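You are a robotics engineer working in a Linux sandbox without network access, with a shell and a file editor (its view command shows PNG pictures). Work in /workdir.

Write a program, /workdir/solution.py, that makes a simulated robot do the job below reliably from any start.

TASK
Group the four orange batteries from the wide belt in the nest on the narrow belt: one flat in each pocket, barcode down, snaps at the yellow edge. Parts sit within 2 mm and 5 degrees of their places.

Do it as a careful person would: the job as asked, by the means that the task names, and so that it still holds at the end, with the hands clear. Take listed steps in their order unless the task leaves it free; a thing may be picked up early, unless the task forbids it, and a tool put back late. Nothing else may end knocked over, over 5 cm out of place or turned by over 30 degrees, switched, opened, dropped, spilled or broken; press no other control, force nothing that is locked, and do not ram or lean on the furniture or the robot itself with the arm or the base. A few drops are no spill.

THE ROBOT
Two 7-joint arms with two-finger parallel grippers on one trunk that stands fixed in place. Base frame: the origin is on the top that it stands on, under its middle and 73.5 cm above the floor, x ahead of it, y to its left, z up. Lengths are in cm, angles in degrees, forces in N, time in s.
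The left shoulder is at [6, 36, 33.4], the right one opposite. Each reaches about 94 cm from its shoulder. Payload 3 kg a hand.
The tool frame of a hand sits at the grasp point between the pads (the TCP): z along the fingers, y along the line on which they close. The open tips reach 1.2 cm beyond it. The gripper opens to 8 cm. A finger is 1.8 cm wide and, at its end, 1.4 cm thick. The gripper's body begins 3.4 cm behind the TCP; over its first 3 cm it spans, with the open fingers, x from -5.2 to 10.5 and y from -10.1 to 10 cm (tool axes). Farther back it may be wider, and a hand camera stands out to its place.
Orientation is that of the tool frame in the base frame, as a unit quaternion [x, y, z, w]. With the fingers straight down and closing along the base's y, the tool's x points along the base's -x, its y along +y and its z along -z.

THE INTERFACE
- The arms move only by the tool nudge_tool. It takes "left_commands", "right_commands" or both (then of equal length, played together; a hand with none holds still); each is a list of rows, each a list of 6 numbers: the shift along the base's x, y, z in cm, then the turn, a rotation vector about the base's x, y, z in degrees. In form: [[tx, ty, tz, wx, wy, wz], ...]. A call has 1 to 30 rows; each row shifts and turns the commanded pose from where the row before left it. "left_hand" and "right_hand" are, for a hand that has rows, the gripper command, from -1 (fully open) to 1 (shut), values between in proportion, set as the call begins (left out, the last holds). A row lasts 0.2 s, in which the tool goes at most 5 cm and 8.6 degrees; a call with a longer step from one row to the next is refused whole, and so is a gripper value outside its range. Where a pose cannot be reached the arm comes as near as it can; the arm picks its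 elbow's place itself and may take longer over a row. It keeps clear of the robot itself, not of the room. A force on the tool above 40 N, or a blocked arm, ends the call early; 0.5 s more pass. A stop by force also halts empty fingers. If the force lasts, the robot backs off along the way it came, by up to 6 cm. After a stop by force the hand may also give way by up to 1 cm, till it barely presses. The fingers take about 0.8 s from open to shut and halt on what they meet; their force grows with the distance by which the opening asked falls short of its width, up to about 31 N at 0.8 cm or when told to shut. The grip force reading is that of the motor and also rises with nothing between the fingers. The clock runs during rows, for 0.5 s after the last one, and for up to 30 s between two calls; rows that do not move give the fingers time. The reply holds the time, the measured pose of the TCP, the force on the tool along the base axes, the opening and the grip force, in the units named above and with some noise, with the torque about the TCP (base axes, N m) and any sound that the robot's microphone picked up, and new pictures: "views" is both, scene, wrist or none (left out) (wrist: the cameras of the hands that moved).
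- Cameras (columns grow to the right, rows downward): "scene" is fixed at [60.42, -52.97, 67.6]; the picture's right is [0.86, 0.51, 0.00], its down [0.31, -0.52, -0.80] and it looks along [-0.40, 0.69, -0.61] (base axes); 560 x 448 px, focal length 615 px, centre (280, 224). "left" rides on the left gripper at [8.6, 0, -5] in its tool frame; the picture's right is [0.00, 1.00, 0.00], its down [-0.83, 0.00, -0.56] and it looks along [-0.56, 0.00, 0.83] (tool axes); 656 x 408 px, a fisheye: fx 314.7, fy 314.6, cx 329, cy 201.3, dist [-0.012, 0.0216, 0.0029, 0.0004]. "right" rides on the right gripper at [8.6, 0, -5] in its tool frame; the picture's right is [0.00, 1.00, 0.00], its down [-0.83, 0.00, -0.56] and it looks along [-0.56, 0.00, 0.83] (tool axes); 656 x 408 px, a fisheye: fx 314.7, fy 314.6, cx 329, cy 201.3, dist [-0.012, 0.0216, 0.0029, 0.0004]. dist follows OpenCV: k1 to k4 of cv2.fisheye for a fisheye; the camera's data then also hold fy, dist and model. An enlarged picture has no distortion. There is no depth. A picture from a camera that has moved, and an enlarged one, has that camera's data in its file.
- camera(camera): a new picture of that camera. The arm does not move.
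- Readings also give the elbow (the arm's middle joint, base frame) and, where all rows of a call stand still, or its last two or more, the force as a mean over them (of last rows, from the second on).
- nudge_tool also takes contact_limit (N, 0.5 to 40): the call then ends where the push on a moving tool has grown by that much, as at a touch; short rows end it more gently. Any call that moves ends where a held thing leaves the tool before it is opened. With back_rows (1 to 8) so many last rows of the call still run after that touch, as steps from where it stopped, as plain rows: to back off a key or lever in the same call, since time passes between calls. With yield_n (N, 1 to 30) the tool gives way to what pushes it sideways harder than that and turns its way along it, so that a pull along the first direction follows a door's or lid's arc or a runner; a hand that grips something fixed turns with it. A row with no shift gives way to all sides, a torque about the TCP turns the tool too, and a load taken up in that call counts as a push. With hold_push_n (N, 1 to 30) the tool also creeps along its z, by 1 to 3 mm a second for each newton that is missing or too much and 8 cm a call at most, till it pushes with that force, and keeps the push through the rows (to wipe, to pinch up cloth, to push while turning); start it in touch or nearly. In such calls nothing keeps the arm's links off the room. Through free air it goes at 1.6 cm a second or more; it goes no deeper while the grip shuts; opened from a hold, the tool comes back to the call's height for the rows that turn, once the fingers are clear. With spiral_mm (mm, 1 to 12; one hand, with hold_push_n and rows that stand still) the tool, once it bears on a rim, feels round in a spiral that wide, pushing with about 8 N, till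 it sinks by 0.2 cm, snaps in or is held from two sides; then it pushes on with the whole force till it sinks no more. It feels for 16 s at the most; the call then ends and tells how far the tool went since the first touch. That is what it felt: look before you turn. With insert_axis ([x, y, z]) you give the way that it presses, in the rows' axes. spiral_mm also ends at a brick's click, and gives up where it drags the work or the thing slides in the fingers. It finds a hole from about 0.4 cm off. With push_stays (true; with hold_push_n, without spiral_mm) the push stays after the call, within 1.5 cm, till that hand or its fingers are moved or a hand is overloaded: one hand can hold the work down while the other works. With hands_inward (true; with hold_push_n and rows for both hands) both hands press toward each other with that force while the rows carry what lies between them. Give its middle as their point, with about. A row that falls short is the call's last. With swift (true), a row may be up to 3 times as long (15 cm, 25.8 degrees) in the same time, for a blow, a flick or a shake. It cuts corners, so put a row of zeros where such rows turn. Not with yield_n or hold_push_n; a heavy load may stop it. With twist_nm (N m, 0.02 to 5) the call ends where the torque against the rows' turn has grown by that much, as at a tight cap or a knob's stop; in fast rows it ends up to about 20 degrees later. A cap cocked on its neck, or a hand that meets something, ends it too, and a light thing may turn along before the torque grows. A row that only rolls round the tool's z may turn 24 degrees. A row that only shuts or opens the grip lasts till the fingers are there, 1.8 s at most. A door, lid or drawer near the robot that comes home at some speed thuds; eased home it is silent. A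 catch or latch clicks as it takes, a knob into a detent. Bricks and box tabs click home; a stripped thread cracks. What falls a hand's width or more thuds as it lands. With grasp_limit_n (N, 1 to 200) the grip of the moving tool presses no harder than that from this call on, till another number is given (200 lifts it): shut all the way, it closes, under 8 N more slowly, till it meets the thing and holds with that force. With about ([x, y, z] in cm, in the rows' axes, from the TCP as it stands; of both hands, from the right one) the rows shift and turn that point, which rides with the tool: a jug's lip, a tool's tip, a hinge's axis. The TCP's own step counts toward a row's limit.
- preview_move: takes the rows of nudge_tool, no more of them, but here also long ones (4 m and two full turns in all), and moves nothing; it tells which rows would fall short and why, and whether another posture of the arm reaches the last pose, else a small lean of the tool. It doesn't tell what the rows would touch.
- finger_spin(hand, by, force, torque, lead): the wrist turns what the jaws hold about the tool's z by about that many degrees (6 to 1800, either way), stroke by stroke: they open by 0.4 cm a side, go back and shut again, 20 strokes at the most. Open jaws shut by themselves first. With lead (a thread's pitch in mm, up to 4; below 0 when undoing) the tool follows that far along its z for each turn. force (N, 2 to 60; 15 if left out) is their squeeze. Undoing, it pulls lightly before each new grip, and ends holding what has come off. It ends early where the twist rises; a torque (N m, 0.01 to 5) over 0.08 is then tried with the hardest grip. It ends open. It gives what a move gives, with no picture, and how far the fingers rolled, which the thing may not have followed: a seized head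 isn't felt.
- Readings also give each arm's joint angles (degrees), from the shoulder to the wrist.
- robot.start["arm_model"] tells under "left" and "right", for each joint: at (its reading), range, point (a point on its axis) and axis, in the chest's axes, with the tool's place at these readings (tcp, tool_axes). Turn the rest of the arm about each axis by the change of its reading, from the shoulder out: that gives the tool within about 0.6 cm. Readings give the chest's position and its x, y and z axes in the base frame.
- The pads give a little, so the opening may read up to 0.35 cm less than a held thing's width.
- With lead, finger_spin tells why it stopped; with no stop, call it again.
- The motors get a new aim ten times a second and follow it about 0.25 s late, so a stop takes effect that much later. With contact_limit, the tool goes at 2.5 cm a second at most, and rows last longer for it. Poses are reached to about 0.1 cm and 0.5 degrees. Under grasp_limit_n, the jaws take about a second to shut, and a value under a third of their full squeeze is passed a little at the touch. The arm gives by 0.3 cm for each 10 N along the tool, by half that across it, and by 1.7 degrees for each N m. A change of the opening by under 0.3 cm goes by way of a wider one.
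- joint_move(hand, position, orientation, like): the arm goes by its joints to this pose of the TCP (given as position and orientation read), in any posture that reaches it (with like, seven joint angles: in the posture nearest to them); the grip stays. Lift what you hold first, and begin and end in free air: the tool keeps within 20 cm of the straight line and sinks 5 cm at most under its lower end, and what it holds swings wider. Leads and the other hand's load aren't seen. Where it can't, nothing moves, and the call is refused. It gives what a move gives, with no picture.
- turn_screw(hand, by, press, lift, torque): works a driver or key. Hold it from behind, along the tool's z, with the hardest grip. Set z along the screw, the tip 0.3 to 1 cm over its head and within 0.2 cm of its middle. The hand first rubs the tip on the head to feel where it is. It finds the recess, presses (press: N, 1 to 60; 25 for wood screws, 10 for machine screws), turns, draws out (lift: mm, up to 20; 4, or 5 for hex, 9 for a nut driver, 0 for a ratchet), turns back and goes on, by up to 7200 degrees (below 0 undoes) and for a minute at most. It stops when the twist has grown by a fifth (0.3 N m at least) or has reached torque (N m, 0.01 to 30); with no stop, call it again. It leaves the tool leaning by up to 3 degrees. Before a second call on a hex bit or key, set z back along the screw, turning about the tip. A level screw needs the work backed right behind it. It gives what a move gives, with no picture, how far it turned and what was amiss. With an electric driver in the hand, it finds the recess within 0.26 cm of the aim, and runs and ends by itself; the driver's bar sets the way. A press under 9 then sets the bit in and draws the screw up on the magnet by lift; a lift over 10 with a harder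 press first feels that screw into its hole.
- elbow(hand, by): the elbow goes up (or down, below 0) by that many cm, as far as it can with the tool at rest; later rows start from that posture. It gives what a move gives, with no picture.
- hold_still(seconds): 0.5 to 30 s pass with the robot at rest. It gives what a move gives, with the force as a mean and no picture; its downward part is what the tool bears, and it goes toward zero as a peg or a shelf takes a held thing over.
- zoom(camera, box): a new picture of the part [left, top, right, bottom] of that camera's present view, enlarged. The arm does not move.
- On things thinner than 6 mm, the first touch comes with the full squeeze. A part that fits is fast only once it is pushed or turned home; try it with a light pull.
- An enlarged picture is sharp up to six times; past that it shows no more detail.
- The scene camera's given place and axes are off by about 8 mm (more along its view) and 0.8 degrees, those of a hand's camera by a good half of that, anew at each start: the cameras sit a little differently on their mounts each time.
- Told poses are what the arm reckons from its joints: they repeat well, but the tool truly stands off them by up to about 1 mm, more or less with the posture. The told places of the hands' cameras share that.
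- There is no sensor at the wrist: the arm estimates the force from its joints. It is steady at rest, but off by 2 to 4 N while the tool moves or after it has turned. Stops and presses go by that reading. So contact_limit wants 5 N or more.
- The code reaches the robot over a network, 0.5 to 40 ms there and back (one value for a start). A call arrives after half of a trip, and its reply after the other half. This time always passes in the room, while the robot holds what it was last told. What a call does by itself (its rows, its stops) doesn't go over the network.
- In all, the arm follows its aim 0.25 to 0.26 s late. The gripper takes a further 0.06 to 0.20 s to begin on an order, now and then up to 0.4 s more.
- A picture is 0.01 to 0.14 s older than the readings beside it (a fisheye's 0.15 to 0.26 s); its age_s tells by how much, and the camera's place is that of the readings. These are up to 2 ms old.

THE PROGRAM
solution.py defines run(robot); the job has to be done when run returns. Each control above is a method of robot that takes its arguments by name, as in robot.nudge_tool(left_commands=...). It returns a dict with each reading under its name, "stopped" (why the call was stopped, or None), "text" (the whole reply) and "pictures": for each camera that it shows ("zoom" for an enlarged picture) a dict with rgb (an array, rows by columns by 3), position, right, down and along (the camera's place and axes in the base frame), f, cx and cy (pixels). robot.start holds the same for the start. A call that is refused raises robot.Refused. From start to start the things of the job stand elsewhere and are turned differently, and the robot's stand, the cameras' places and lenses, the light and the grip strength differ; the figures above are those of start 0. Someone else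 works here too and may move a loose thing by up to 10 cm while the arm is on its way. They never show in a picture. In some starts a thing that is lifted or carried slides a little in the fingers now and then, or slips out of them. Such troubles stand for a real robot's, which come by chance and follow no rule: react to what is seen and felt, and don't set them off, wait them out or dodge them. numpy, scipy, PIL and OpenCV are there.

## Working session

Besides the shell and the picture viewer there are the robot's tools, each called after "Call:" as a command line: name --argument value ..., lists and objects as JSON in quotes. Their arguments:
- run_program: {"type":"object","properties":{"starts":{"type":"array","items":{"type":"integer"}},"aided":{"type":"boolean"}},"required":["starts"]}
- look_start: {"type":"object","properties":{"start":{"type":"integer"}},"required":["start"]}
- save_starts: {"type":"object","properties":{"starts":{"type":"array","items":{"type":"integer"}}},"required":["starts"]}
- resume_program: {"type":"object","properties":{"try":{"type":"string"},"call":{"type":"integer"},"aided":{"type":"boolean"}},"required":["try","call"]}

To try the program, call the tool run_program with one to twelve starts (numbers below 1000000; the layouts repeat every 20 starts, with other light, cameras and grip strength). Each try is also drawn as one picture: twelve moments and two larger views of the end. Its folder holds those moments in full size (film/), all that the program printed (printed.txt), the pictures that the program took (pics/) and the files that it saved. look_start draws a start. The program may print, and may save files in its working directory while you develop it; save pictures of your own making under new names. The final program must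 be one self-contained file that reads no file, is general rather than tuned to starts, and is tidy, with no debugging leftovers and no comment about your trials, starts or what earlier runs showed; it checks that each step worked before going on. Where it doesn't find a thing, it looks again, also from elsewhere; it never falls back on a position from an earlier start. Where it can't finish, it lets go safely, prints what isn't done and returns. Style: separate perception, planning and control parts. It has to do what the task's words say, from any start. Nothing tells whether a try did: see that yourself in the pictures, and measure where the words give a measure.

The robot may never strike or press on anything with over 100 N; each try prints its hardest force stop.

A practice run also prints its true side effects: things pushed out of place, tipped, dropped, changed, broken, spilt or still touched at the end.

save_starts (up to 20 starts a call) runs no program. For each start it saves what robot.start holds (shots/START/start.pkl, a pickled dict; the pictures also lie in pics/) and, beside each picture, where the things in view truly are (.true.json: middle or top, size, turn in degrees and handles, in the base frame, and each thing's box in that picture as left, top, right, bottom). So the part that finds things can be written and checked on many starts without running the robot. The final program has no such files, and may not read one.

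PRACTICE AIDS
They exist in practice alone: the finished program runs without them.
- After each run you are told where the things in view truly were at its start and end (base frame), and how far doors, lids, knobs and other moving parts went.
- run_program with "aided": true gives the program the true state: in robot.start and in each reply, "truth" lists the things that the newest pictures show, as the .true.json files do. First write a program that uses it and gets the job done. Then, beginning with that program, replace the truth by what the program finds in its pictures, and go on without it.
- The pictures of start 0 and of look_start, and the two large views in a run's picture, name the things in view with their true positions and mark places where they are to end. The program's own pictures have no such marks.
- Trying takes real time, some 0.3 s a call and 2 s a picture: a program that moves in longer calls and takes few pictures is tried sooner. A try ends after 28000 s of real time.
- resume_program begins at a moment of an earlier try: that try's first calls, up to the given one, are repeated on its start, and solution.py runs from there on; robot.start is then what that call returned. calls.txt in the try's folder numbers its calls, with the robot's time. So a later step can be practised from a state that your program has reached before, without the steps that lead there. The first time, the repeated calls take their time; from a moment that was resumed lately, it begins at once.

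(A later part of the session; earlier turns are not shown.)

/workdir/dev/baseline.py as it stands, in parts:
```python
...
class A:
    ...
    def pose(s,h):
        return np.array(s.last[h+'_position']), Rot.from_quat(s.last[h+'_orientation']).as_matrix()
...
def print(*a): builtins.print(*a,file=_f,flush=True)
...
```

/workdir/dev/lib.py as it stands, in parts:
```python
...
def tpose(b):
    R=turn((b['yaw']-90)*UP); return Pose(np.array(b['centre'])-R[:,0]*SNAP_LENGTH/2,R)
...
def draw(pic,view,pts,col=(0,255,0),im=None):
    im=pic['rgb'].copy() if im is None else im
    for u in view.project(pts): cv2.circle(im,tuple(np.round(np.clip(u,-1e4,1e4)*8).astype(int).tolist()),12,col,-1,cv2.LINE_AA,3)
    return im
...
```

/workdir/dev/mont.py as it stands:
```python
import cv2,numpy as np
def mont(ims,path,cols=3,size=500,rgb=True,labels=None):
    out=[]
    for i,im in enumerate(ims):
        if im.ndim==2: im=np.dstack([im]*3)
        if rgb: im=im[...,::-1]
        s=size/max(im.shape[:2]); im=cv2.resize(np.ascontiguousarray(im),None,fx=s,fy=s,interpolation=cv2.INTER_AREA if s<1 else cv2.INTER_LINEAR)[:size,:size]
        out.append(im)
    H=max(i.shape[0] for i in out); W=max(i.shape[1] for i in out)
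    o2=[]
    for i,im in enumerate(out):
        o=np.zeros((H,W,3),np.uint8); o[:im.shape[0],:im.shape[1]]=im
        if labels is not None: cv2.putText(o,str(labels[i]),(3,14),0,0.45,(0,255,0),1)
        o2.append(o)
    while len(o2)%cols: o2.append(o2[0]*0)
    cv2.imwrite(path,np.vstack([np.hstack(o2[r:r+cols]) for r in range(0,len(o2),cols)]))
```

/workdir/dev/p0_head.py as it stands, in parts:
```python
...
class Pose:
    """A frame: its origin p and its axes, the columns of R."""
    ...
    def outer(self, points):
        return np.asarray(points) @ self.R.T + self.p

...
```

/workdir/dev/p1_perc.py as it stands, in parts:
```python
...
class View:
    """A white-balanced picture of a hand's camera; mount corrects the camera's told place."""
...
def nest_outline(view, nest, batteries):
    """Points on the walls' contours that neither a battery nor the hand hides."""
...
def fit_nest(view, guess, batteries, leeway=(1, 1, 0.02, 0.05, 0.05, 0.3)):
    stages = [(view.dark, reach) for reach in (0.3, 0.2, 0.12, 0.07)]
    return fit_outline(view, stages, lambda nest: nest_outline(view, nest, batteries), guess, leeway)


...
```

```bash
cd /workdir/runs/010_start0; head -150 mylog.txt | cut -c1-190
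```

```text
   1    1.4  travel [<[56. 46. 30.] yaw 180.0 z[-0.  0. -1.]>] -> True 0.0s
   1    1.4  > find_nest []
   3    3.1    nudge r 5 [-0.23  6.23 -3.    0.   34.    0.  ] at [64.14, -3.94, 26.93] miss [-0.04  0.03 -0.03] w 8.01 F [-0.8, -1.3, 0.9] 
   3    3.1   travel [<[64.16 -4.   26.98] yaw 180.0 z[ 0.56  0.   -0.83]>] -> True 0.0s
   4    3.1   match_nest [] -> <[53.5 -0.5  0. ] yaw 0.0 z[0. 0. 1.]> 1.3s
   4    3.1   > measure_nest [<[53.5 -0.5  0. ] yaw 0.0 z[0. 0. 1.]>]
   6    5.7     nudge r 4 [-8.35  8.44 -7.51  0.11 -5.83 -0.03] at [55.78, 4.54, 19.49] miss [-0.01  0.04  0.07] w 8.01 F [0.9, -1.5, -0.2] 
   6    5.7    travel [<[55.79  4.5  19.42] yaw 180.0 z[ 0.47  0.   -0.88]>] -> True 0.0s
   7    5.7     match_nest [[-6.  -4.5 -3.  -1.5  0.   1.5  3.   4.5  6. ], [-2.  -1.5 -1.  -0.5  0.   0.5  1.   1.5  2. ]] -> <[53.8 -0.2 -0.5] yaw 0.0 z[0. 0. 1.]> 0.3s
   7    5.7     fit_nest [<[53.8 -0.2 -0.5] yaw 0.0 z[0. 0. 1.]>] -> S(<[53.85 -0.15 -0.31] yaw 0.1 z[0.01 0.01 1.  ]> q0.99 n256) 0.0s
   7    5.7    locate_nest [<[53.5 -0.5  0. ] yaw 0.0 z[0. 0. 1.]>] -> S(<[53.85 -0.15 -0.31] yaw 0.1 z[0.01 0.01 1.  ]> q0.99 n256) 0.3s
   9    7.6     nudge r 4 [ -3.6   -9.64  -6.74  -0.12 -23.35   0.01] at [52.09, -5.17, 12.73] miss [-0.09 -0.07 -0.02] w 8.01 F [-0.6, -1.8, -0.5] 
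   9    7.6    travel [<[52.18 -5.1  12.75] yaw 180.0 z[ 0.09  0.   -1.  ]>] -> True 0.0s
  10    7.6     match_nest [[-6.  -4.5 -3.  -1.5  0.   1.5  3.   4.5  6. ], [-2.  -1.5 -1.  -0.5  0.   0.5  1.   1.5  2. ]] -> <[53.96 -0.4  -0.5 ] yaw 0.0 z[0. 0. 1.]> 0.3s
  10    7.6     fit_nest [<[53.96 -0.4  -0.5 ] yaw 0.0 z[0. 0. 1.]>] -> S(<[53.88 -0.43 -0.24] yaw 0.1 z[-0.01 -0.    1.  ]> q0.99 n256) 0.0s
  10    7.6    locate_nest [<[53.81 -0.1   0.  ] yaw 0.0 z[0. 0. 1.]>] -> S(<[53.88 -0.43 -0.24] yaw 0.1 z[-0.01 -0.    1.  ]> q0.99 n256) 0.4s
  11    9.1     nudge r 3 [-0.   -0.    1.27  0.    0.    0.  ] at [52.2, -5.17, 13.98] miss [ 0.11  0.   -0.02] w 8.01 F [-0.1, -1.2, -1.5] 
  12   11.5    travel [<[53.6  -2.2  16.56] yaw -95.0 z[ 0.21  0.   -0.98]>] -> True 0.0s
  13   11.5     match_nest [[-6.  -4.5 -3.  -1.5  0.   1.5  3.   4.5  6. ], [-2.  -1.5 -1.  -0.5  0.   0.5  1.   1.5  2. ]] -> <[53.75 -0.19 -1.  ] yaw 0.0 z[0. 0. 1.]> 0.3s
  13   11.5     fit_nest [<[53.75 -0.19 -1.  ] yaw 0.0 z[0. 0. 1.]>] -> S(<[53.71 -0.43 -0.26] yaw -0.1 z[-0. -0.  1.]> q0.99 n247) 0.0s
  13   11.5    locate_nest [<[53.75 -0.49  0.  ] yaw 0.0 z[0. 0. 1.]>] -> S(<[53.71 -0.43 -0.26] yaw -0.1 z[-0. -0.  1.]> q0.99 n247) 0.3s
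  14   14.4    travel [<[53.94 -0.57 14.74] yaw -10.0 z[ 0.26  0.   -0.97]>] -> True 0.0s
  15   14.4     match_nest [[-6.  -4.5 -3.  -1.5  0.   1.5  3.   4.5  6. ], [-2.  -1.5 -1.  -0.5  0.   0.5  1.   1.5  2. ]] -> <[53.7  -0.53 -0.5 ] yaw 0.0 z[0. 0. 1.]> 0.3s
  15   14.4     fit_nest [<[53.7  -0.53 -0.5 ] yaw 0.0 z[0. 0. 1.]>] -> S(<[53.74 -0.51 -0.23] yaw -0.0 z[0. 0. 1.]> q0.89 n256) 0.0s
  15   14.4    locate_nest [<[53.7  -0.53  0.  ] yaw 0.0 z[0. 0. 1.]>] -> S(<[53.74 -0.51 -0.23] yaw -0.0 z[0. 0. 1.]> q0.89 n256) 0.4s
  15   14.4    MOUNT [ 0.4  -0.15 -0.36] [-0.48 -1.22  0.65] <[53.82 -0.46  0.  ] yaw -0.9 z[0. 0. 1.]> [0.05, 0.015, 0.024, 0.017]
  15   14.4  > search []
  16   19.2   travel [<[44.14  8.   32.98] yaw 180.0 z[ 0.56  0.   -0.83]>] -> True 0.0s
  17   19.2   orange_spots [] -> [[20.63 13.73  1.3 ], [25.75 -4.69  1.3 ], [26.98 11.08  1.3 ], [28.34  3.68  1.3 ]] 0.0s
  18   19.2   locate_battery [[20.63 13.73  1.3 ]] -> <[20.67 13.87  0.85] yaw 116.6 z[-0. -0.  1.]> 2.2s
  18   19.2   orange_spots [] -> [[25.75 -4.69  1.3 ], [26.98 11.08  1.3 ], [28.34  3.68  1.3 ]] 0.0s
  19   19.2   locate_battery [[25.75 -4.69  1.3 ]] -> <[25.9  -4.57  0.85] yaw 122.0 z[-0. -0.  1.]> 0.4s
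  19   19.2   orange_spots [] -> [[26.98 11.08  1.3 ], [28.34  3.68  1.3 ]] 0.0s
  20   19.2   locate_battery [[26.98 11.08  1.3 ]] -> <[27.03 11.22  0.85] yaw -115.3 z[0. 0. 1.]> 0.4s
  20   19.2   orange_spots [] -> [[28.34  3.68  1.3 ]] 0.0s
  21   19.2   locate_battery [[28.34  3.68  1.3 ]] -> <[28.55  3.78  0.85] yaw 102.6 z[-0. -0.  1.]> 0.5s
  21   19.2   orange_spots [] -> [] 0.0s
  21   19.2  choose_grip [] -> [<[27.03 11.22  0.85] yaw -115.3 z[0. 0. 1.]>, Grip(['right', 7.0, 3.0, 1.0, 1.0, 0.0, 1.0] open 4.2 at [ 0.  -0.   1.2])] 0.5s
  21   19.2  > approach [<[27.03 11.22  0.85] yaw -115.3 z[0. 0. 1.]>, Grip(['right', 7.0, 3.0, 1.0, 1.0, 0.0, 1.0] open 4.2 at [ 0.  -0.   1.2])]
  24   30.2    nudge r 1 [-0.   -0.03 -2.47  0.22 -0.13  0.07] at [26.99, 11.15, 11.48] miss [-0.04 -0.07 -0.07] w 8.01 F [-2.2, -4.2, 0.6] 
  24   30.2   travel [<[27.03 11.22 11.55] yaw 64.7 z[ 0.  0. -1.]>] -> True 0.0s
  25   31.3   nudge r 1 [0 0 0 0 0 0] at [26.97, 11.15, 11.53] miss [-0.02  0.    0.05] w 4.2 F [-3.2, -1.5, 0.9] 
  27   31.3   locate_battery [[27.03 11.22  0.85]] -> <[27.07 11.46  0.85] yaw -115.4 z[0. 0. 1.]> 0.4s
  27   31.3  > pick [<[27.07 11.46  0.85] yaw -115.4 z[0. 0. 1.]>, Grip(['right', 7.0, 3.0, 1.0, 1.0, 0.0, 1.0] open 4.2 at [ 0.  -0.   1.2])]
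  29   33.1   nudge r 3 [ 0.1   0.31 -6.98 -0.25 -0.03 -0.12] at [27.11, 11.49, 4.59] miss [0.04 0.03 0.04] w 4.2 F [-3.3, -2.9, 0.5] 
  30   33.1   follow_battery [<[27.07 11.46  0.85] yaw -115.4 z[0. 0. 1.]>] -> <[27.2  11.59  0.85] yaw -115.5 z[ 0. -0.  1.]> 0.0s
  31   34.9   nudge r 6 [ 0.09  0.1  -2.54 -0.25 -0.02 -0.17] at [27.14, 11.62, 1.97] miss [-0.06  0.03 -0.08] w 4.2 F [0.6, -0.1, -0.8] 
  32   34.9   follow_battery [<[27.2  11.59  0.85] yaw -115.5 z[ 0. -0.  1.]>] -> <[27.19 11.6   0.85] yaw -115.5 z[ 0. -0.  1.]> 0.0s
  33   36.6   nudge r 1 [0 0 0 0 0 0] at [27.15, 11.65, 2.0] miss [0.01 0.03 0.03] w 2.53 F [0.8, 0.4, 0.4] 
  34   37.9   nudge r 4 [-0.02  0.01  3.2   0.    0.    0.  ] at [27.16, 11.57, 5.2] miss [ 0.03 -0.09  0.  ] w 2.53 F [-0.9, -0.4, -1.3] 
  35   37.9   held_battery [<[27.21 11.55  4.08] yaw -115.5 z[-0.  0.  1.]>] -> <[27.29 11.42  4.13] yaw -116.4 z[ 0.   -0.01  1.  ]> 0.0s
  35   37.9   HELD 3.3 hold [-0.07 -0.19  1.07] 0.1 err [-26.55   5.18   2.18] [  -0.35    0.38 -115.58] 0.92
  35   37.9  > insert []
  35   37.9   > carry [<[53.5  -6.94  3.02] yaw -179.7 z[ 0.    0.01 -1.  ]>, [46.   -6.83  3.02]]
  37   44.5    nudge r 30 [  15.85  -18.53   -0.07   -0.17    0.1  -209.08] at [42.99, -6.93, 5.1] miss [-0.02  0.03 -0.03] w 2.53 F [-0.4, 0.6, -0.5] 
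  38   46.4    nudge r 7 [ 10.51  -0.01   0.03   0.1    0.47 -35.27] at [53.5, -6.91, 5.14] miss [0.   0.03 0.01] w 2.53 F [2.6, 2.1, 0.3] 
  39   46.4   held_battery [<[53.57 -6.71  4.08] yaw -0.6 z[-0.    0.01  1.  ]>] -> <[53.6  -6.65  4.05] yaw -0.7 z[-0.    0.01  1.  ]> 0.0s
  39   46.4   HELD 5.5 hold [-0.1  -0.24  1.1 ] 0.2 err [0.03 0.1  2.1 ] [0.76 0.01 0.21] 0.91
  39   46.4   fit_nest [<[53.82 -0.46  0.  ] yaw -0.9 z[0. 0. 1.]>] -> S(<[53.99 -0.18  0.02] yaw -0.8 z[ 0. -0.  1.]> q0.99 n93) 0.0s
  40   47.6   nudge r 3 [ 0.07  0.19 -1.09 -0.76  0.01 -0.19] at [53.56, -6.79, 4.1] miss [-0.01 -0.07  0.05] w 2.53 F [2.6, 1.9, 1.2] 
  41   47.6   held_battery [<[53.66 -6.55  3.  ] yaw -1.1 z[0. 0. 1.]>] -> <[53.65 -6.57  3.  ] yaw -1.0 z[-0. -0.  1.]> 0.0s
  41   47.6   HELD 5.5 hold [-0.09 -0.22  1.1 ] 0.2 err [-0.09 -0.09  1.05] [-0.01  0.06 -0.15] 0.88
  41   47.6   fit_nest [<[53.99 -0.18  0.  ] yaw -0.8 z[0. 0. 1.]>] -> S(<[53.8  -0.28 -0.02] yaw -0.7 z[ 0. -0.  1.]> q0.94 n67) 0.0s
  42   48.4   nudge r 1 [-0.15 -0.   -0.05  0.01 -0.06  0.3 ] at [53.41, -6.72, 4.07] miss [0.   0.07 0.02] w 2.53 F [3.5, 1.6, 1.2] 
  43   48.4   held_battery [<[53.5  -6.5   2.97] yaw -0.9 z[-0. -0.  1.]>] -> <[53.54 -6.51  2.98] yaw -0.8 z[0. 0. 1.]> 0.0s
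  43   48.4   HELD 5.5 hold [-0.12 -0.21  1.09] 0.5 err [-0.03  0.06  1.03] [ 0.02 -0.18 -0.14] 0.9
  43   48.4   fit_nest [<[53.8  -0.28  0.  ] yaw -0.7 z[0. 0. 1.]>] -> S(<[53.82 -0.29 -0.01] yaw -0.7 z[ 0. -0.  1.]> q0.94 n66) 0.0s
  44   49.2   nudge r 1 [-0.01 -0.08 -0.03 -0.02  0.18  0.13] at [53.36, -6.76, 4.04] miss [-0.04  0.04  0.  ] w 2.53 F [4.1, 1.6, 0.0] 
  45   49.2   held_battery [<[53.49 -6.55  2.95] yaw -0.8 z[0.01 0.   1.  ]>] -> <[53.46 -6.56  2.98] yaw -0.9 z[-0. -0.  1.]> 0.0s
  45   49.2   HELD 5.5 hold [-0.1  -0.2   1.06] 0.1 err [-0.13  0.03  1.03] [-0.08  0.16 -0.17] 0.89
  45   49.2   fit_nest [<[53.82 -0.29  0.  ] yaw -0.7 z[0. 0. 1.]>] -> S(<[53.84 -0.26 -0.01] yaw -0.7 z[ 0. -0.  1.]> q0.94 n65) 0.0s
  46   50.0   nudge r 1 [ 0.08  0.   -0.03  0.08 -0.16  0.2 ] at [53.46, -6.82, 3.99] miss [ 0.02 -0.06 -0.02] w 2.53 F [3.7, 1.3, -1.3] 
  47   52.1   nudge r 10 [-0.02  0.06 -1.48  0.19 -0.27 -0.26] at [53.42, -6.77, 3.13] miss [-0.02 -0.01  0.62] w 2.53 F [-1.8, 0.7, 2.1] stopped in row 8 (right hand): the force on the tool
  48   52.1   held_battery [<[53.52 -6.57  2.06] yaw -0.4 z[-0. -0.  1.]>] -> <[53.48 -6.56  2.05] yaw -0.4 z[ 0.01 -0.    1.  ]> 0.0s
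  48   52.1   HELD 3.3 hold [-0.05 -0.22  1.08] 0.7 err [-0.13 -0.    0.1 ] [-0.12 -0.5   0.32] 0.85
  49   53.4   nudge r 1 [0 0 0 0 0 0] at [53.47, -6.73, 3.12] miss [ 0.05  0.04 -0.01] w 2.94 F [-0.3, 1.0, 1.3] 
  50   55.0   nudge r 5 [ 0.   -0.01  7.88  0.    0.    0.  ] at [53.46, -6.76, 11.03] miss [-0.01 -0.02  0.03] w 2.94 F [-1.8, 1.5, 2.1] 
  50   55.0   > inspect [0]
  52   56.6     nudge r 5 [ 3.66  0.21  1.17 -0.4  29.77  0.09] at [57.09, -6.54, 12.13] miss [-0.03  0.01 -0.07] w 2.94 F [-2.2, 0.0, 2.3] 
  52   56.6    travel [<[57.12 -6.55 12.2 ] yaw -179.9 z[ 0.5   0.   -0.87]>] -> True 0.0s
  53   56.6    fit_nest [<[53.84 -0.26  0.  ] yaw -0.7 z[0. 0. 1.]>] -> S(<[53.63 -0.33  0.04] yaw -0.7 z[ 0. -0.  1.]> q0.96 n94) 0.0s
  53   56.6    SEATED True 0 [-0.02  0.06  0.32] [0.79 1.79 0.68] 1.0 0.77
  53   56.6  choose_grip [] -> [<[20.67 13.87  0.85] yaw 116.6 z[-0. -0.  1.]>, Grip(['right', 5.0, 3.0, 1.0, 1.0, 0.0, 1.0] open 4.2 at [-0.  -0.   1.2])] 0.3s
  53   56.6  > approach [<[20.67 13.87  0.85] yaw 116.6 z[-0. -0.  1.]>, Grip(['right', 5.0, 3.0, 1.0, 1.0, 0.0, 1.0] open 4.2 at [-0.  -0.   1.2])]
  54   58.3    nudge r 4 [-0.    0.    1.87  0.    0.    0.  ] at [57.12, -6.57, 14.0] miss [ 0.03 -0.03  0.  ] w 2.94 F [-1.3, 2.0, 0.1] 
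  57   61.2    nudge r 1 [ 0.04  0.02 -2.47 -0.1   0.06 -0.33] at [20.69, 13.88, 11.58] miss [0.02 0.01 0.03] w 2.94 F [-3.4, -2.0, 1.7] 
  57   61.2   travel [<[20.67 13.87 11.55] yaw -63.4 z[ 0. -0. -1.]>] -> True 0.0s
  58   62.1   nudge r 1 [0 0 0 0 0 0] at [20.69, 13.88, 11.55] miss [ 0.    0.   -0.03] w 4.23 F [-3.7, -1.5, 2.2] 
  60   62.1   locate_battery [[20.67 13.87  0.85]] -> <[20.49 14.01  0.85] yaw 116.4 z[0. 0. 1.]> 0.4s
  60   62.1  > pick [<[20.49 14.01  0.85] yaw 116.4 z[0. 0. 1.]>, Grip(['right', 5.0, 3.0, 1.0, 1.0, 0.0, 1.0] open 4.2 at [-0.  -0.   1.2])]
  62   63.9   nudge r 3 [-0.2   0.13 -7.   -0.16 -0.04  0.06] at [20.51, 14.08, 4.51] miss [ 0.02  0.07 -0.04] w 4.23 F [-4.1, -1.0, 1.2] 
  63   63.9   follow_battery [<[20.49 14.01  0.85] yaw 116.4 z[0. 0. 1.]>] -> <[20.49 13.93  0.85] yaw 116.4 z[ 0. -0.  1.]> 0.0s
  64   65.5   nudge r 5 [-0.02 -0.15 -2.46  0.2  -0.12  0.14] at [20.49, 13.84, 2.05] miss [-0.   -0.09 -0.  ] w 4.23 F [2.8, -0.9, 1.3] 
  65   65.5   follow_battery [<[20.49 13.93  0.85] yaw 116.4 z[ 0. -0.  1.]>] -> <[20.49 13.88  0.85] yaw 116.3 z[ 0. -0.  1.]> 0.0s
  66   67.1   nudge r 1 [0 0 0 0 0 0] at [20.48, 13.84, 2.06] miss [-0.01  0.    0.01] w 2.53 F [1.0, -1.0, 1.5] 
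  67   68.4   nudge r 4 [0.01 0.   3.2  0.   0.   0.  ] at [20.53, 13.81, 5.26] miss [ 0.04 -0.03  0.  ] w 2.53 F [-0.7, 0.5, -0.7] 
  68   68.4   held_battery [<[20.53 13.85  4.06] yaw 116.3 z[ 0. -0.  1.]>] -> <[20.33 13.81  4.11] yaw 115.0 z[ 0.01 -0.01  1.  ]> 0.0s
  68   68.4   HELD 3.3 hold [-0.08 -0.19  1.15] 0.5 err [-33.31   7.45   2.16] [  0.04  -0.78 115.68] 0.97
  68   68.4  > insert []
  68   68.4   > carry [<[53.37 -2.62  3.1 ] yaw -179.4 z[ 0.01  0.01 -1.  ]>, [45.87 -2.53  3.1 ]]
  70   72.9    nudge r 19 [  32.84  -16.43   -0.03   -0.02    0.55 -115.68] at [53.33, -2.63, 5.26] miss [-0.04 -0.01  0.03] w 2.53 F [3.8, 0.5, 1.3] 
  71   72.9   held_battery [<[53.41 -2.44  4.11] yaw -0.2 z[ 0. -0.  1.]>] -> <[53.42 -2.42  4.09] yaw -0.2 z[ 0.   -0.01  1.  ]> 0.0s
  71   72.9   HELD 5.5 hold [-0.08 -0.22  1.17] 0.7 err [-0.04  0.    2.14] [-0.57 -0.21  0.42] 0.9
  71   72.9   fit_nest [<[53.63 -0.33  0.  ] yaw -0.7 z[0. 0. 1.]>] -> S(<[53.96 -0.38  0.01] yaw -0.9 z[ 0. -0.  1.]> q1.00 n95) 0.0s
  72   74.1   nudge r 3 [ 0.29 -0.06 -1.14  0.58  0.21 -0.65] at [53.61, -2.55, 4.11] miss [-0.01  0.14 -0.01] w 2.53 F [4.0, -1.2, 1.3] 
  73   74.1   held_battery [<[53.7  -2.34  2.94] yaw -1.3 z[ 0. -0.  1.]>] -> <[53.66 -2.35  2.93] yaw -1.3 z[-0. -0.  1.]> 0.0s
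  73   74.1   HELD 5.5 hold [-0.05 -0.2   1.18] 0.4 err [-0.12  0.13  0.98] [-0.02  0.17 -0.44] 0.9
  73   74.1   fit_nest [<[53.96 -0.38  0.  ] yaw -0.9 z[0. 0. 1.]>] -> S(<[53.71 -0.26 -0.06] yaw -0.7 z[ 0. -0.  1.]> q0.95 n88) 0.0s
  74   74.9   nudge r 1 [-0.2  -0.01  0.02  0.02 -0.17  0.65] at [53.43, -2.69, 4.09] miss [ 0.02 -0.13 -0.04] w 2.53 F [3.8, 0.5, -0.6] 
  75   74.9   held_battery [<[53.48 -2.49  2.91] yaw -0.9 z[-0. -0.  1.]>] -> <[53.47 -2.47  2.94] yaw -0.8 z[-0.  0.  1.]> 0.0s
  75   74.9   HELD 5.5 hold [-0.05 -0.22  1.15] 0.4 err [-0.05 -0.11  0.99] [ 0.04  0.2  -0.15] 0.9
  75   74.9   fit_nest [<[53.71 -0.26  0.  ] yaw -0.7 z[0. 0. 1.]>] -> S(<[53.71 -0.34 -0.03] yaw -0.7 z[ 0. -0.  1.]> q0.92 n78) 0.0s
  76   77.4   nudge r 10 [-0.01  0.03 -1.49 -0.04 -0.2   0.18] at [53.49, -2.65, 3.18] miss [0.07 0.01 0.58] w 2.53 F [-0.4, 1.9, 1.1] stopped in row 10 (right hand): the force on the tool c
  77   77.4   held_battery [<[53.54 -2.42  2.03] yaw -0.3 z[0. 0. 1.]>] -> <[53.54 -2.4   2.03] yaw -0.3 z[ 0.01 -0.    1.  ]> 0.0s
  77   77.4   HELD 3.3 hold [-0.04 -0.25  1.15] 0.7 err [0.01 0.04 0.08] [-0.08 -0.47  0.37] 0.84
  78   78.7   nudge r 1 [0 0 0 0 0 0] at [53.44, -2.67, 3.17] miss [-0.05 -0.02 -0.01] w 2.94 F [-0.9, 1.1, 0.7] 
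  79   80.2   nudge r 5 [ 0.   -0.04  7.83  0.    0.    0.  ] at [53.4, -2.69, 10.99] miss [-0.04  0.02 -0.01] w 2.94 F [-0.3, 2.2, -0.9] 
  79   80.2   > inspect [1]
  81   81.8     nudge r 5 [ 3.65  0.32  1.21 -1.66 29.87  0.3 ] at [57.1, -2.33, 12.25] miss [0.05 0.04 0.05] w 2.94 F [-1.1, 1.2, -0.7] 
  81   81.8    travel [<[57.05 -2.37 12.2 ] yaw -179.0 z[ 0.5   0.   -0.87]>] -> True 0.0s
  82   81.8    fit_nest [<[53.71 -0.34  0.  ] yaw -0.7 z[0. 0. 1.]>] -> S(<[53.7  -0.47  0.09] yaw -0.7 z[ 0. -0.  1.]> q0.92 n111) 0.0s
  82   81.8    SEATED True 1 [-0.06  0.03  0.41] [0.71 1.88 0.78] 1.0 0.79
  82   81.8  choose_grip [] -> [<[28.55  3.78  0.85] yaw 102.6 z[-0. -0.  1.]>, Grip(['right', 7.0, 1.0, 1.0, 1.0, 0.0, 1.0] open 4.2 at [-0.   0.   1.2])] 0.2s
  82   81.8  > approach [<[28.55  3.78  0.85] yaw 102.6 z[-0. -0.  1.]>, Grip(['right', 7.0, 1.0, 1.0, 1.0, 0.0, 1.0] open 4.2 at [-0.   0.   1.2])]
  83   83.5    nudge r 4 [-0.    0.    1.75  0.    0.    0.  ] at [57.08, -2.34, 13.97] miss [-0.02 -0.01 -0.03] w 2.94 F [-0.5, 1.4, 0.6] 
  86   86.6    nudge r 1 [-0.03 -0.01 -2.48 -0.25  0.05 -0.05] at [28.53, 3.76, 11.49] miss [-0.02 -0.02 -0.06] w 2.94 F [-3.0, 0.1, 1.3] 
  86   86.6   travel [<[28.55  3.78 11.55] yaw -77.4 z[-0. -0. -1.]>] -> True 0.0s
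  87   87.5   nudge r 1 [0 0 0 0 0 0] at [28.53, 3.76, 11.49] miss [0. 0. 0.] w 4.23 F [-3.1, -0.1, 0.7] 
  89   87.5   locate_battery [[28.55  3.78  0.85]] -> <[28.52  3.98  0.85] yaw 102.4 z[0. 0. 1.]> 0.4s
  89   87.5  > pick [<[28.52  3.98  0.85] yaw 102.4 z[0. 0. 1.]>, Grip(['right', 7.0, 1.0, 1.0, 1.0, 0.0, 1.0] open 4.2 at [-0.   0.   1.2])]
  91   89.2   nudge r 3 [-0.01  0.22 -6.94  0.31  0.2  -0.15] at [28.52, 3.98, 4.64] miss [-0.    0.    0.09] w 4.23 F [-1.4, -0.2, 1.3] 
  92   89.2   follow_battery [<[28.52  3.98  0.85] yaw 102.4 z[0. 0. 1.]>] -> <[28.54  3.93  0.85] yaw 102.6 z[-0. -0.  1.]> 0.0s
  93   91.0   nudge r 6 [ 0.02 -0.05 -2.59 -0.07 -0.09 -0.03] at [28.48, 3.94, 2.03] miss [-0.06  0.01 -0.02] w 4.23 F [-1.8, -0.2, 0.3] 
  94   91.0   follow_battery [<[28.54  3.93  0.85] yaw 102.6 z[-0. -0.  1.]>] -> <[28.44  3.94  0.85] yaw 102.3 z[ 0. -0.  1.]> 0.0s
  95   92.2   nudge r 1 [0 0 0 0 0 0] at [28.52, 3.94, 2.05] miss [0.04 0.   0.02] w 2.53 F [-2.2, -1.0, 0.0] 
  96   93.5   nudge r 4 [0.  0.  3.2 0.  0.  0. ] at [28.51, 3.9, 5.17] miss [-0.01 -0.04 -0.08] w 2.53 F [-0.8, 0.5, -2.1] 
  97   93.5   held_battery [<[28.47  3.9   3.99] yaw 102.4 z[ 0. -0.  1.]>] -> <[28.33  3.88  4.03] yaw 101.9 z[ 0.01 -0.01  1.  ]> 0.0s
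  97   93.5   HELD 3.3 hold [-0.   -0.19  1.14] 0.4 err [-25.27   1.93   2.08] [  0.04  -0.91 102.61] 0.81
  97   93.5  > insert []
  97   93.5   > carry [<[53.57  1.44  3.09] yaw -179.9 z[ 0.01  0.01 -1.  ]>, [46.07  1.53  3.09]]
  99   97.6    nudge r 17 [  25.06   -2.46    0.06   -0.02    0.7  -102.61] at [53.59, 1.43, 5.2] miss [ 0.02 -0.01 -0.03] w 2.53 F [-0.5, 1.1, -2.2] 
 100   97.6   held_battery [<[53.59  1.62  4.06] yaw -1.0 z[-0. -0.  1.]>] -> <[53.58  1.64  4.06] yaw -1.0 z[-0.01  0.01  1.  ]> 0.0s
 100   97.6   HELD 5.5 hold [ 0.01 -0.2   1.15] 0.2 err [0.01 0.01 2.11] [ 0.41  0.33 -0.25] 0.9
 100   97.6   fit_nest [<[53.7  -0.47  0.  ] yaw -0.7 z[0. 0. 1.]>] -> S(<[53.83 -0.38  0.  ] yaw -0.8 z[ 0. -0.  1.]> q1.00 n89) 0.0s
 101   98.8   nudge r 3 [ 0.05  0.1  -1.1  -0.41 -0.32  0.21] at [53.66, 1.52, 4.18] miss [ 0.02 -0.01  0.08] w 2.53 F [1.1, 1.1, -0.6] 
 102   98.8   held_battery [<[53.66  1.72  3.04] yaw -0.9 z[0.01 0.01 1.  ]>] -> <[53.62  1.75  3.08] yaw -0.9 z[ 0. -0.  1.]> 0.0s
 102   98.8   HELD 5.5 hold [ 0.05 -0.23  1.1 ] 0.1 err [-0.09  0.02  1.13] [-0.14 -0.2  -0.13] 0.91
 102   98.8   fit_nest [<[53.83 -0.38  0.  ] yaw -0.8 z[0. 0. 1.]>] -> S(<[53.7  -0.39  0.  ] yaw -0.7 z[ 0. -0.  1.]> q0.99 n76) 0.0s
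 103   99.6   nudge r 1 [-0.11 -0.04 -0.13  0.14  0.2   0.23] at [53.5, 1.53, 4.04] miss [-0.05  0.05 -0.01] w 2.53 F [1.4, 2.2, -1.8] 
 104   99.6   held_battery [<[53.45  1.76  2.94] yaw -0.4 z[-0. -0.  1.]>] -> <[53.42  1.74  2.92] yaw -0.5 z[-0.  0.  1.]> 0.0s
```

```bash
cd /workdir/runs/010_start0; grep -nE "MOUNT|SEATED|! |> insert|> recover" mylog.txt | cut -c1-170 | head -70; cd ../../dev; python - <<'E'
import pickle
f=open('../runs/010_start0/pics.pkl','rb')
x=pickle.load(f)
for t in x[4]:
    if 'nest' in t['name']: print(t)
E
```

```text
26:  15   14.4    MOUNT [ 0.4  -0.15 -0.36] [-0.48 -1.22  0.65] <[53.82 -0.46  0.  ] yaw -0.9 z[0. 0. 1.]> [0.05, 0.015, 0.024, 0.017]
53:  35   37.9  > insert []
82:  53   56.6    SEATED True 0 [-0.02  0.06  0.32] [0.79 1.79 0.68] 1.0 0.77
99:  68   68.4  > insert []
122:  82   81.8    SEATED True 1 [-0.06  0.03  0.41] [0.71 1.88 0.78] 1.0 0.79
139:  97   93.5  > insert []
167: 114  107.8    SEATED True 2 [0.01 0.06 0.36] [0.69 2.36 0.23] 1.0 0.81
184: 129  120.8  > insert []
194: 134  126.6  ! insert Setback('the nest is no longer where it was')
195: 134  126.6  > recover []
240: 162  159.9    MOUNT [ 0.3  -0.   -0.26] [-0.22 -1.06  0.03] <[53.82 -0.58  0.  ] yaw -0.1 z[0. 0. 1.]> [0.045, 0.017, 0.03]
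263: 176  175.6   SEATED True 0 [-0.08  0.    0.13] [ 0.81  1.41 -0.1 ] 1.0 0.74
268: 179  176.6   SEATED True 1 [-0.09  0.    0.07] [ 1.04  1.53 -0.09] 1.0 0.73
273: 182  177.8   SEATED True 2 [0.01 0.   0.12] [ 0.91  2.61 -0.23] 1.0 0.76
278: 185  178.9   SEATED True 3 [0.03 0.08 0.05] [ 0.7   0.8  -0.08] 1.0 0.72
283: 188  180.4   SEATED True 0 [-0.08  0.01  0.27] [ 0.6   1.91 -0.13] 1.0 0.82
288: 191  181.3   SEATED False 1 [-0.09  0.64  0.13] [ 1.18  1.33 -0.12] 1.0 0.68
293: 194  182.4   SEATED False 2 [0.02 0.63 0.06] [ 1.34  1.63 -0.16] 1.0 0.68
298: 197  183.6   SEATED False 3 [ 0.04 -0.21  0.03] [-0.12 -0.01 -0.71] 0.46 0.0
317: 209  197.8   SEATED False 1 [-0.09  0.63  0.17] [ 1.24  0.74 -0.07] 1.0 0.68
322: 212  198.9   SEATED False 2 [0.03 0.05 0.05] [-0.08 -0.05 -0.76] 0.46 0.0
391: 273  257.7  > insert []
442: 301  272.5  ! insert Setback('a battery does not go down into its pocket')
443: 301  272.5  > recover []
466: 320  288.4  ! pick Setback('a battery is no longer where it was')
467: 320  288.4  > recover []
483: 334  300.6  ! pick Setback('a battery is no longer where it was')
484: 334  300.6  > recover []
506: 353  316.9  > insert []
545: 375  330.4  ! insert Setback('a battery does not go down into its pocket')
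546: 375  330.4  > recover []
575: 399  351.1  > insert []
622: 425  366.1  ! insert Setback('a battery does not go down into its pocket')
623: 425  366.1  > recover []
652: 449  389.0  > insert []
695: 473  403.1  ! insert Setback('a battery does not go down into its pocket')
696: 473  403.1  > recover []
725: 497  423.6  > insert []
776: 525  439.3  ! insert Setback('a battery does not go down into its pocket')
777: 525  439.3  > recover []
806: 550  466.5  > insert []
816: 555  470.0  ! insert Setback('the nest is no longer where it was')
817: 555  470.0  > recover []
848: 574  494.5    MOUNT [ 0.23  0.22 -0.45] [ 0.52 -0.57  0.44] <[53.81 -0.6   0.  ] yaw -0.6 z[0. 0. 1.]> [0.053, 0.024, 0.037, 0.04]
864: 584  508.8   SEATED True 0 [-0.01  0.04  0.16] [1.07 1.47 0.29] 1.0 0.78
907: 622  543.5  > insert []
970: 656  561.2  ! insert Setback('a battery does not go down into its pocket')
971: 656  561.2  > recover []
996: 678  583.1  ! pick Setback('a battery is no longer where it was')
997: 678  583.1  > recover []
1025: 694  601.2   MOUNT [-0.19 -0.02 -0.83] [ 0.1   0.3  -0.46] <[53.69 -0.41  0.  ] yaw -0.0 z[0. 0. 1.]> [0.022, 0.031, 0.018, 0.011]
1040: 708  613.5  > insert []
1067: 724  625.3    SEATED True 3 [-0.04  0.04  0.11] [1.01 0.5  0.03] 1.0 0.82
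1084: 739  636.8  > insert []
1107: 753  647.5    SEATED True 2 [-0.05  0.    0.19] [ 1.55  1.28 -0.06] 1.0 0.74
1115: 760  653.4  ! approach Setback('a battery lies otherwise than before')
1116: 760  653.4  > recover []
1133: 775  666.8  > insert []
1160: 791  678.6    SEATED True 1 [-0.07  0.04  0.27] [ 1.51  1.03 -0.19] 1.0 0.76
1165: 794  679.7   SEATED True 0 [-0.04 -0.03  0.19] [ 1.45  2.03 -0.04] 1.0 0.77
1170: 797  680.8   SEATED True 1 [-0.08  0.03  0.17] [ 1.38  0.47 -0.17] 1.0 0.78
1175: 800  682.0   SEATED True 2 [-0.04  0.05  0.2 ] [1.43 0.73 0.  ] 1.0 0.75
1180: 803  683.1   SEATED True 3 [-0.06  0.03  0.15] [ 1.07  0.61 -0.06] 1.0 0.77
{'name': 'grouping nest', 'centre': [53.8, -0.5, 0.9], 'size': [17.2, 6.0, 1.8], 'yaw': 90.0, 'tilt': 0, 'foot_top_z': [0.0, 1.8]}
```

```bash
cd /workdir/runs/010_start0; sed -n '184,240p;283,298p' mylog.txt | grep -v match_nest | cut -c1-200
```

```text
 129  120.8  > insert []
 129  120.8   > carry [<[53.55  5.67  3.12] yaw -179.0 z[-0.    0.01 -1.  ]>, [46.05  5.76  3.12]]
 131  125.4    nudge r 20 [  27.48   10.15   -0.01   -0.09    0.34 -120.88] at [53.59, 5.64, 5.19] miss [ 0.04 -0.03 -0.05] w 2.55 F [2.7, 0.9, 0.5] 
 132  125.4   held_battery [<[53.61  5.8   4.02] yaw -0.4 z[0. 0. 1.]>] -> <[53.59  5.89  4.02] yaw -0.5 z[0. 0. 1.]> 0.0s
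 132  125.4   HELD 5.5 hold [ 0.   -0.25  1.17] 0.1 err [0.02 0.07 2.07] [ 0.16 -0.17  0.19] 0.9
 132  125.4   fit_nest [<[53.65 -0.48  0.  ] yaw -0.7 z[0. 0. 1.]>] -> S(<[53.93 -0.37  0.  ] yaw -0.8 z[ 0. -0.  1.]> q1.00 n41) 0.0s
 133  126.6   nudge r 3 [ 0.2   0.04 -1.07 -0.16  0.18 -0.25] at [53.73, 5.67, 4.12] miss [-0.06 -0.01 -0.  ] w 2.53 F [2.6, 2.4, 2.3] 
 134  126.6   held_battery [<[53.73  5.91  2.95] yaw -1.0 z[-0. -0.  1.]>] -> <[53.69  5.91  2.97] yaw -0.9 z[-0.01  0.    1.  ]> 0.0s
 134  126.6   HELD 5.5 hold [ 0.03 -0.24  1.15] -0.2 err [-0.17 -0.02  1.02] [ 0.05  0.44 -0.17] 0.9
 134  126.6   fit_nest [<[53.93 -0.37  0.  ] yaw -0.8 z[0. 0. 1.]>] -> S(<[53.93 -0.37 -0.01] yaw -0.9 z[ 0. -0.  1.]> q0.37 n26) 0.0s
 134  126.6  ! insert Setback('the nest is no longer where it was')
 134  126.6  > recover []
 135  127.8   nudge r 3 [0 0 0 0 0 0] at [53.73, 5.68, 4.15] miss [0.   0.01 0.03] w 2.53 F [2.9, 2.7, 2.1] 
 135  127.8   > set_down []
 136  129.2    nudge r 4 [ 0.   -0.01  1.55  0.    0.    0.  ] at [53.72, 5.69, 5.7] miss [-0.01  0.02  0.  ] w 2.53 F [2.8, 2.6, 0.0] 
 137  131.5    nudge r 14 [ 0.    0.   -4.08  0.    0.    0.  ] at [53.68, 5.7, 3.5] miss [-0.04  0.01  1.88] w 2.53 F [-2.1, -0.6, -0.4] stopped in row 9 (right hand): the force on the tool changed b
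 138  132.8    nudge r 1 [0 0 0 0 0 0] at [53.72, 6.02, 3.78] miss [0.04 0.32 0.28] w 4.01 F [-1.3, 7.5, 0.4] 
 139  134.4    nudge r 5 [ 0.   -0.02  7.22  0.    0.    0.  ] at [53.69, 5.67, 10.77] miss [-0.03 -0.33 -0.23] w 4.15 F [-1.0, -0.8, 0.3] 
 139  134.4  > find_nest []
 140  135.7    nudge r 4 [ 0.   -0.02  3.23  0.    0.    0.  ] at [53.75, 5.6, 13.95] miss [ 0.06 -0.05 -0.05] w 4.15 F [-2.7, -2.3, -1.6] 
 141  138.1   travel [<[64.16 -4.   26.98] yaw 180.0 z[ 0.56  0.   -0.83]>] -> True 0.0s
 142  138.1   > measure_nest [<[53.75 -0.75  0.  ] yaw 0.0 z[0. 0. 1.]>]
 144  140.9     nudge r 4 [-8.13  8.24 -7.62  0.03 -5.83  0.11] at [56.08, 4.21, 19.31] miss [ 0.04 -0.04 -0.11] w 4.15 F [-0.4, -0.3, -1.1] 
 144  140.9    travel [<[56.04  4.25 19.42] yaw 180.0 z[ 0.47  0.   -0.88]>] -> True 0.0s
 145  140.9     fit_nest [<[53.75 -0.45  0.  ] yaw 0.0 z[0. 0. 1.]>] -> S(<[53.73 -0.54  0.07] yaw -0.7 z[ 0.01 -0.03  1.  ]> q0.68 n256) 0.0s
 145  140.9    locate_nest [<[53.75 -0.75  0.  ] yaw 0.0 z[0. 0. 1.]>] -> S(<[53.73 -0.54  0.07] yaw -0.7 z[ 0.01 -0.03  1.  ]> q0.68 n256) 0.4s
 147  142.7     nudge r 4 [ -3.97  -9.76  -6.56  -0.12 -23.24   0.01] at [51.98, -5.55, 12.79] miss [-0.13  0.    0.04] w 4.15 F [-0.9, 0.4, -0.5] 
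 147  142.7    travel [<[52.11 -5.55 12.75] yaw 180.0 z[ 0.09  0.   -1.  ]>] -> True 0.0s
 148  142.7    locate_nest [<[53.74 -0.55  0.  ] yaw 0.0 z[0. 0. 1.]>] -> None 0.4s
 149  144.2     nudge r 3 [ 0.   -0.01  1.21  0.    0.    0.  ] at [52.09, -5.52, 13.98] miss [ 0.11  0.04 -0.02] w 4.15 F [-2.0, -0.7, -1.1] 
 150  146.6    travel [<[53.59 -2.26 16.56] yaw -95.0 z[ 0.21  0.   -0.98]>] -> True 0.0s
 151  146.6     fit_nest [<[53.89 -0.7   0.  ] yaw -1.5 z[0. 0. 1.]>] -> S(<[53.8  -0.65  0.08] yaw -1.0 z[0.   0.01 1.  ]> q0.57 n247) 0.0s
 151  146.6    locate_nest [<[53.74 -0.55  0.  ] yaw 0.0 z[0. 0. 1.]>] -> S(<[53.8  -0.65  0.08] yaw -1.0 z[0.   0.01 1.  ]> q0.57 n247) 0.4s
 152  149.5    travel [<[54.04 -0.66 14.74] yaw -10.0 z[ 0.26  0.   -0.97]>] -> True 0.0s
 153  149.5     fit_nest [<[53.8  -0.47 -0.5 ] yaw -1.5 z[0. 0. 1.]>] -> S(<[53.85 -0.53  0.15] yaw -1.1 z[-0.    0.02  1.  ]> q0.41 n256) 0.0s
 153  149.5    locate_nest [<[53.8  -0.62  0.  ] yaw 0.0 z[0. 0. 1.]>] -> None 0.4s
 155  152.1     nudge r 8 [  2.15   0.19  -0.55   7.31  12.75 -40.05] at [56.16, -0.49, 14.22] miss [-0.06  0.02  0.  ] w 4.15 F [-2.8, -2.2, 0.5] 
 155  152.1    travel [<[56.22 -0.51 14.22] yaw -50.0 z[-0.  0. -1.]>] -> True 0.0s
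 156  152.1     fit_nest [<[53.8  -0.47  0.  ] yaw -1.5 z[0. 0. 1.]>] -> S(<[53.65 -0.58  0.33] yaw -0.8 z[-0.09 -0.    1.  ]> q0.44 n256) 0.0s
 156  152.1    locate_nest [<[53.8  -0.62  0.  ] yaw 0.0 z[0. 0. 1.]>] -> None 0.4s
 157  155.3    travel [<[51.96 -5.47 14.49] yaw -135.0 z[ 0.09  0.   -1.  ]>] -> True 0.0s
 158  155.3    locate_nest [<[53.8  -0.62  0.  ] yaw 0.0 z[0. 0. 1.]>] -> None 0.4s
 159  158.2    travel [<[53.63 -0.45 14.74] yaw 135.0 z[ 0.26  0.   -0.97]>] -> True 0.0s
 160  158.2     fit_nest [<[53.8  -0.47  0.  ] yaw 0.0 z[0. 0. 1.]>] -> S(<[53.75 -0.54  0.11] yaw -0.7 z[-0.02 -0.02  1.  ]> q0.59 n253) 0.0s
 160  158.2    locate_nest [<[53.8  -0.62  0.  ] yaw 0.0 z[0. 0. 1.]>] -> S(<[53.75 -0.54  0.11] yaw -0.7 z[-0.02 -0.02  1.  ]> q0.59 n253) 0.4s
 161  159.9    travel [<[47.62 -0.57 15.39] yaw 180.0 z[-0.09  0.   -1.  ]>] -> True 0.0s
 162  159.9    locate_nest [<[53.77 -0.57  0.  ] yaw 0.0 z[0. 0. 1.]>] -> None 0.4s
 162  159.9    MOUNT [ 0.3  -0.   -0.26] [-0.22 -1.06  0.03] <[53.82 -0.58  0.  ] yaw -0.1 z[0. 0. 1.]> [0.045, 0.017, 0.03]
 188  180.4   SEATED True 0 [-0.08  0.01  0.27] [ 0.6   1.91 -0.13] 1.0 0.82
 188  180.4  > inspect [1]
 190  181.3    nudge r 1 [-0.08  3.86 -0.06 -0.47  0.45  0.  ] at [57.13, -2.93, 12.17] miss [ 0.02 -0.01 -0.03] w 4.15 F [-1.3, -1.2, 0.9] 
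 190  181.3   travel [<[57.11 -2.92 12.2 ] yaw 180.0 z[ 0.5   0.   -0.87]>] -> True 0.0s
 191  181.3   fit_nest [<[53.74 -0.82  0.  ] yaw 0.1 z[0. 0. 1.]>] -> S(<[53.92 -0.94 -0.  ] yaw -0.1 z[-0. -0.  1.]> q0.86 n78) 0.0s
 191  181.3   SEATED False 1 [-0.09  0.64  0.13] [ 1.18  1.33 -0.12] 1.0 0.68
 191  181.3  > inspect [2]
 193  182.4    nudge r 2 [ 0.15  4.1   0.03  0.22 -0.13  0.  ] at [57.22, 1.17, 12.17] miss [-0.06  0.   -0.03] w 4.15 F [-1.3, -0.1, -1.8] 
 193  182.4   travel [<[57.28  1.17 12.2 ] yaw -179.9 z[ 0.5   0.   -0.87]>] -> True 0.0s
 194  182.4   fit_nest [<[53.92 -0.94  0.  ] yaw -0.1 z[0. 0. 1.]>] -> S(<[53.71 -1.05 -0.03] yaw 0.1 z[-0. -0.  1.]> q0.65 n124) 0.0s
 194  182.4   SEATED False 2 [0.02 0.63 0.06] [ 1.34  1.63 -0.16] 1.0 0.68
 194  182.4  > inspect [3]
 196  183.6    nudge r 2 [-0.16  4.09  0.03  0.3  -0.13  0.  ] at [57.06, 5.3, 12.27] miss [-0.    0.04  0.07] w 4.15 F [-1.6, -0.3, -0.9] 
 196  183.6   travel [<[57.06  5.26 12.2 ] yaw -179.8 z[ 0.5   0.   -0.87]>] -> True 0.0s
 197  183.6   fit_nest [<[53.71 -1.05  0.  ] yaw 0.1 z[0. 0. 1.]>] -> S(<[53.82 -1.11  0.01] yaw -0.1 z[0. 0. 1.]> q0.61 n87) 0.0s
 197  183.6   SEATED False 3 [ 0.04 -0.21  0.03] [-0.12 -0.01 -0.71] 0.46 0.0
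```

```bash
cd /workdir/dev; cat >> lib.py <<'E'
def load(run):
    f=open(f'../runs/{run}/pics.pkl','rb'); out={}
    while True:
        try: n,k,p,m,t=pickle.load(f)
        except EOFError: return out
        out[n]=(k,p,Pose(*m),t)
def pic(e):
    p=dict(e[1]); p['rgb']=cv2.imdecode(p['rgb'],1); return p
def vw(e,mount=None): return View(pic(e),e[2] if mount is None else mount)
def show(run,ns,cols=3,size=450,path='/tmp/m.png'):
    L=load(run) if isinstance(run,str) else run
    mont([pic(L[n])['rgb'] for n in ns],path,cols,size,labels=ns)
E
python - <<'E'
from lib import *
L=load('010_start0')
print(sorted(L)[45:100])
show(L,[134,191,194,197,7,10])
E
```

```text
[126, 129, 132, 134, 142, 145, 148, 151, 153, 156, 158, 160, 162, 164, 166, 169, 171, 172, 173, 176, 179, 182, 185, 188, 191, 194, 197, 200, 202, 204, 205, 206, 209, 212, 218, 219, 222, 224, 227, 235, 236, 241, 242, 245, 247, 250, 258, 259, 264, 265, 268, 270, 273, 276, 278]
```

View /tmp/m.png

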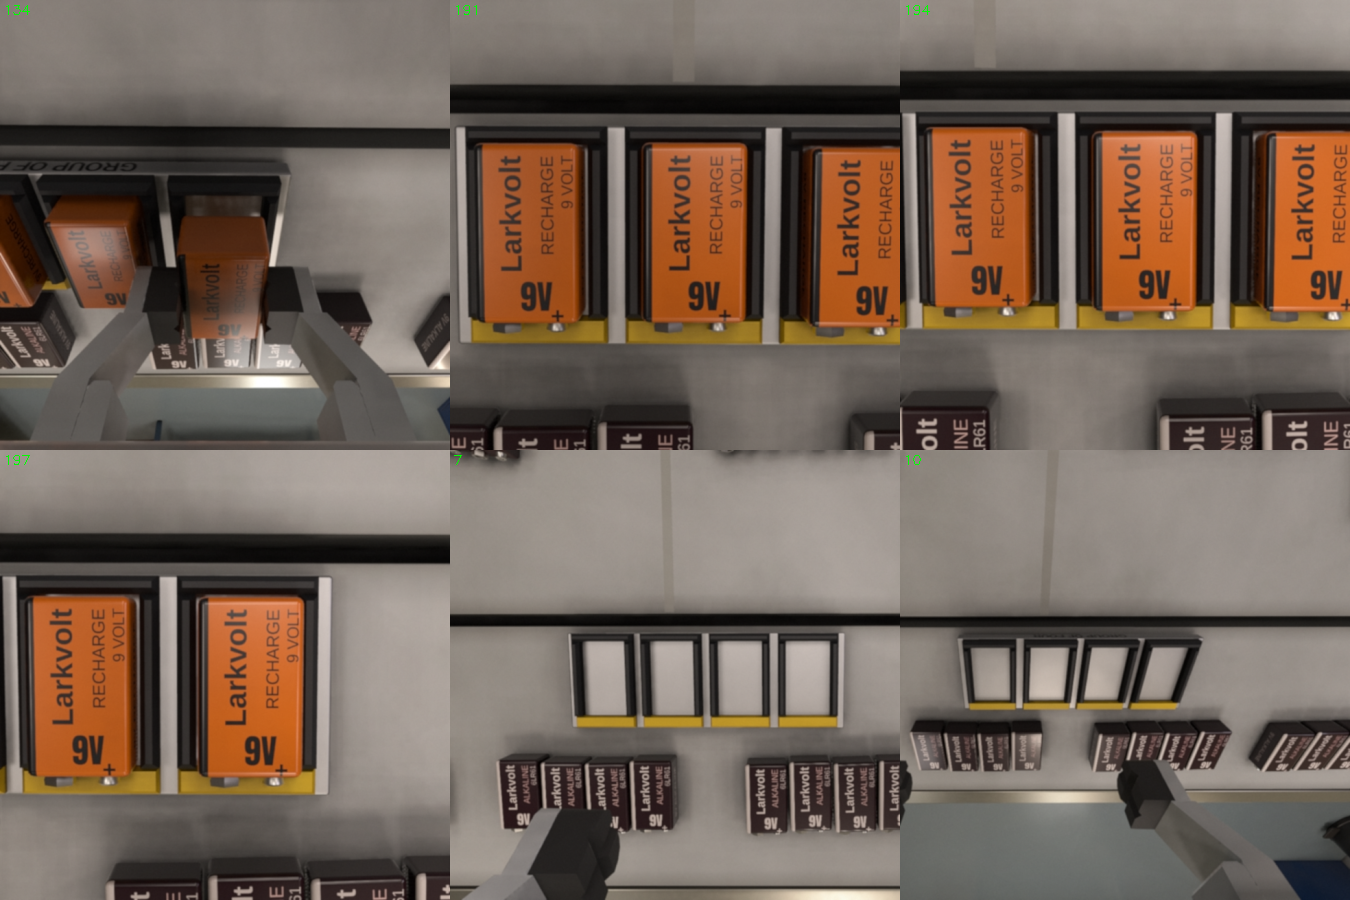

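```bash
cd /workdir/dev; python - <<'E'
from lib import *
L=load('010_start0')
M=pickle.load(open('mounts.pkl','rb')) if False else None
nest=Pose([53.8,-.5,0])
ims=[];ns=[132,134,102,104,191,194]
for n in ns:
    v=vw(L[n]); print(n,L[n][1].get('age_s'))
    bs=[tpose(b) for b in L[n][3] if 'orange' in b['name'] or 'recharge' in b['name'].lower()]
    if n==132: print([b['name'] for b in L[n][3]][:12])
    s=fit_nest(v,nest,bs); print(s.pose.p,s.quality,s.sought)
    p=pic(L[n]); im=draw(p,v,s.pose.outer(nest_outline(v,s.pose,bs)[0]),(255,0,0))
    for u in s.pixels: cv2.circle(im,tuple(np.round(u).astype(int).tolist()),1,(0,255,0),-1)
    ims.append(im)
mont(ims,'/tmp/m.png',3,560,labels=ns)
E
```

```text
132 0.233
['rechargeable battery', 'rechargeable battery', 'rechargeable battery', 'rechargeable battery', 'grouping nest', 'block battery', 'block battery', 'block battery', 'block battery', 'block battery', 'block battery', 'block battery']
[53.94 -0.37 -0.  ] 0.9148936170212766 47
134 0.23
[53.57 -0.37 -0.03] 1.0 38
102 0.216
[53.71 -0.38 -0.01] 0.9864864864864865 74
104 0.226
[53.62 -0.27 -0.01] 0.9066666666666666 75
191 0.235
[53.92 -0.3  -0.01] 0.925 80
194 0.231
[53.71 -0.42 -0.03] 0.9 110
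```

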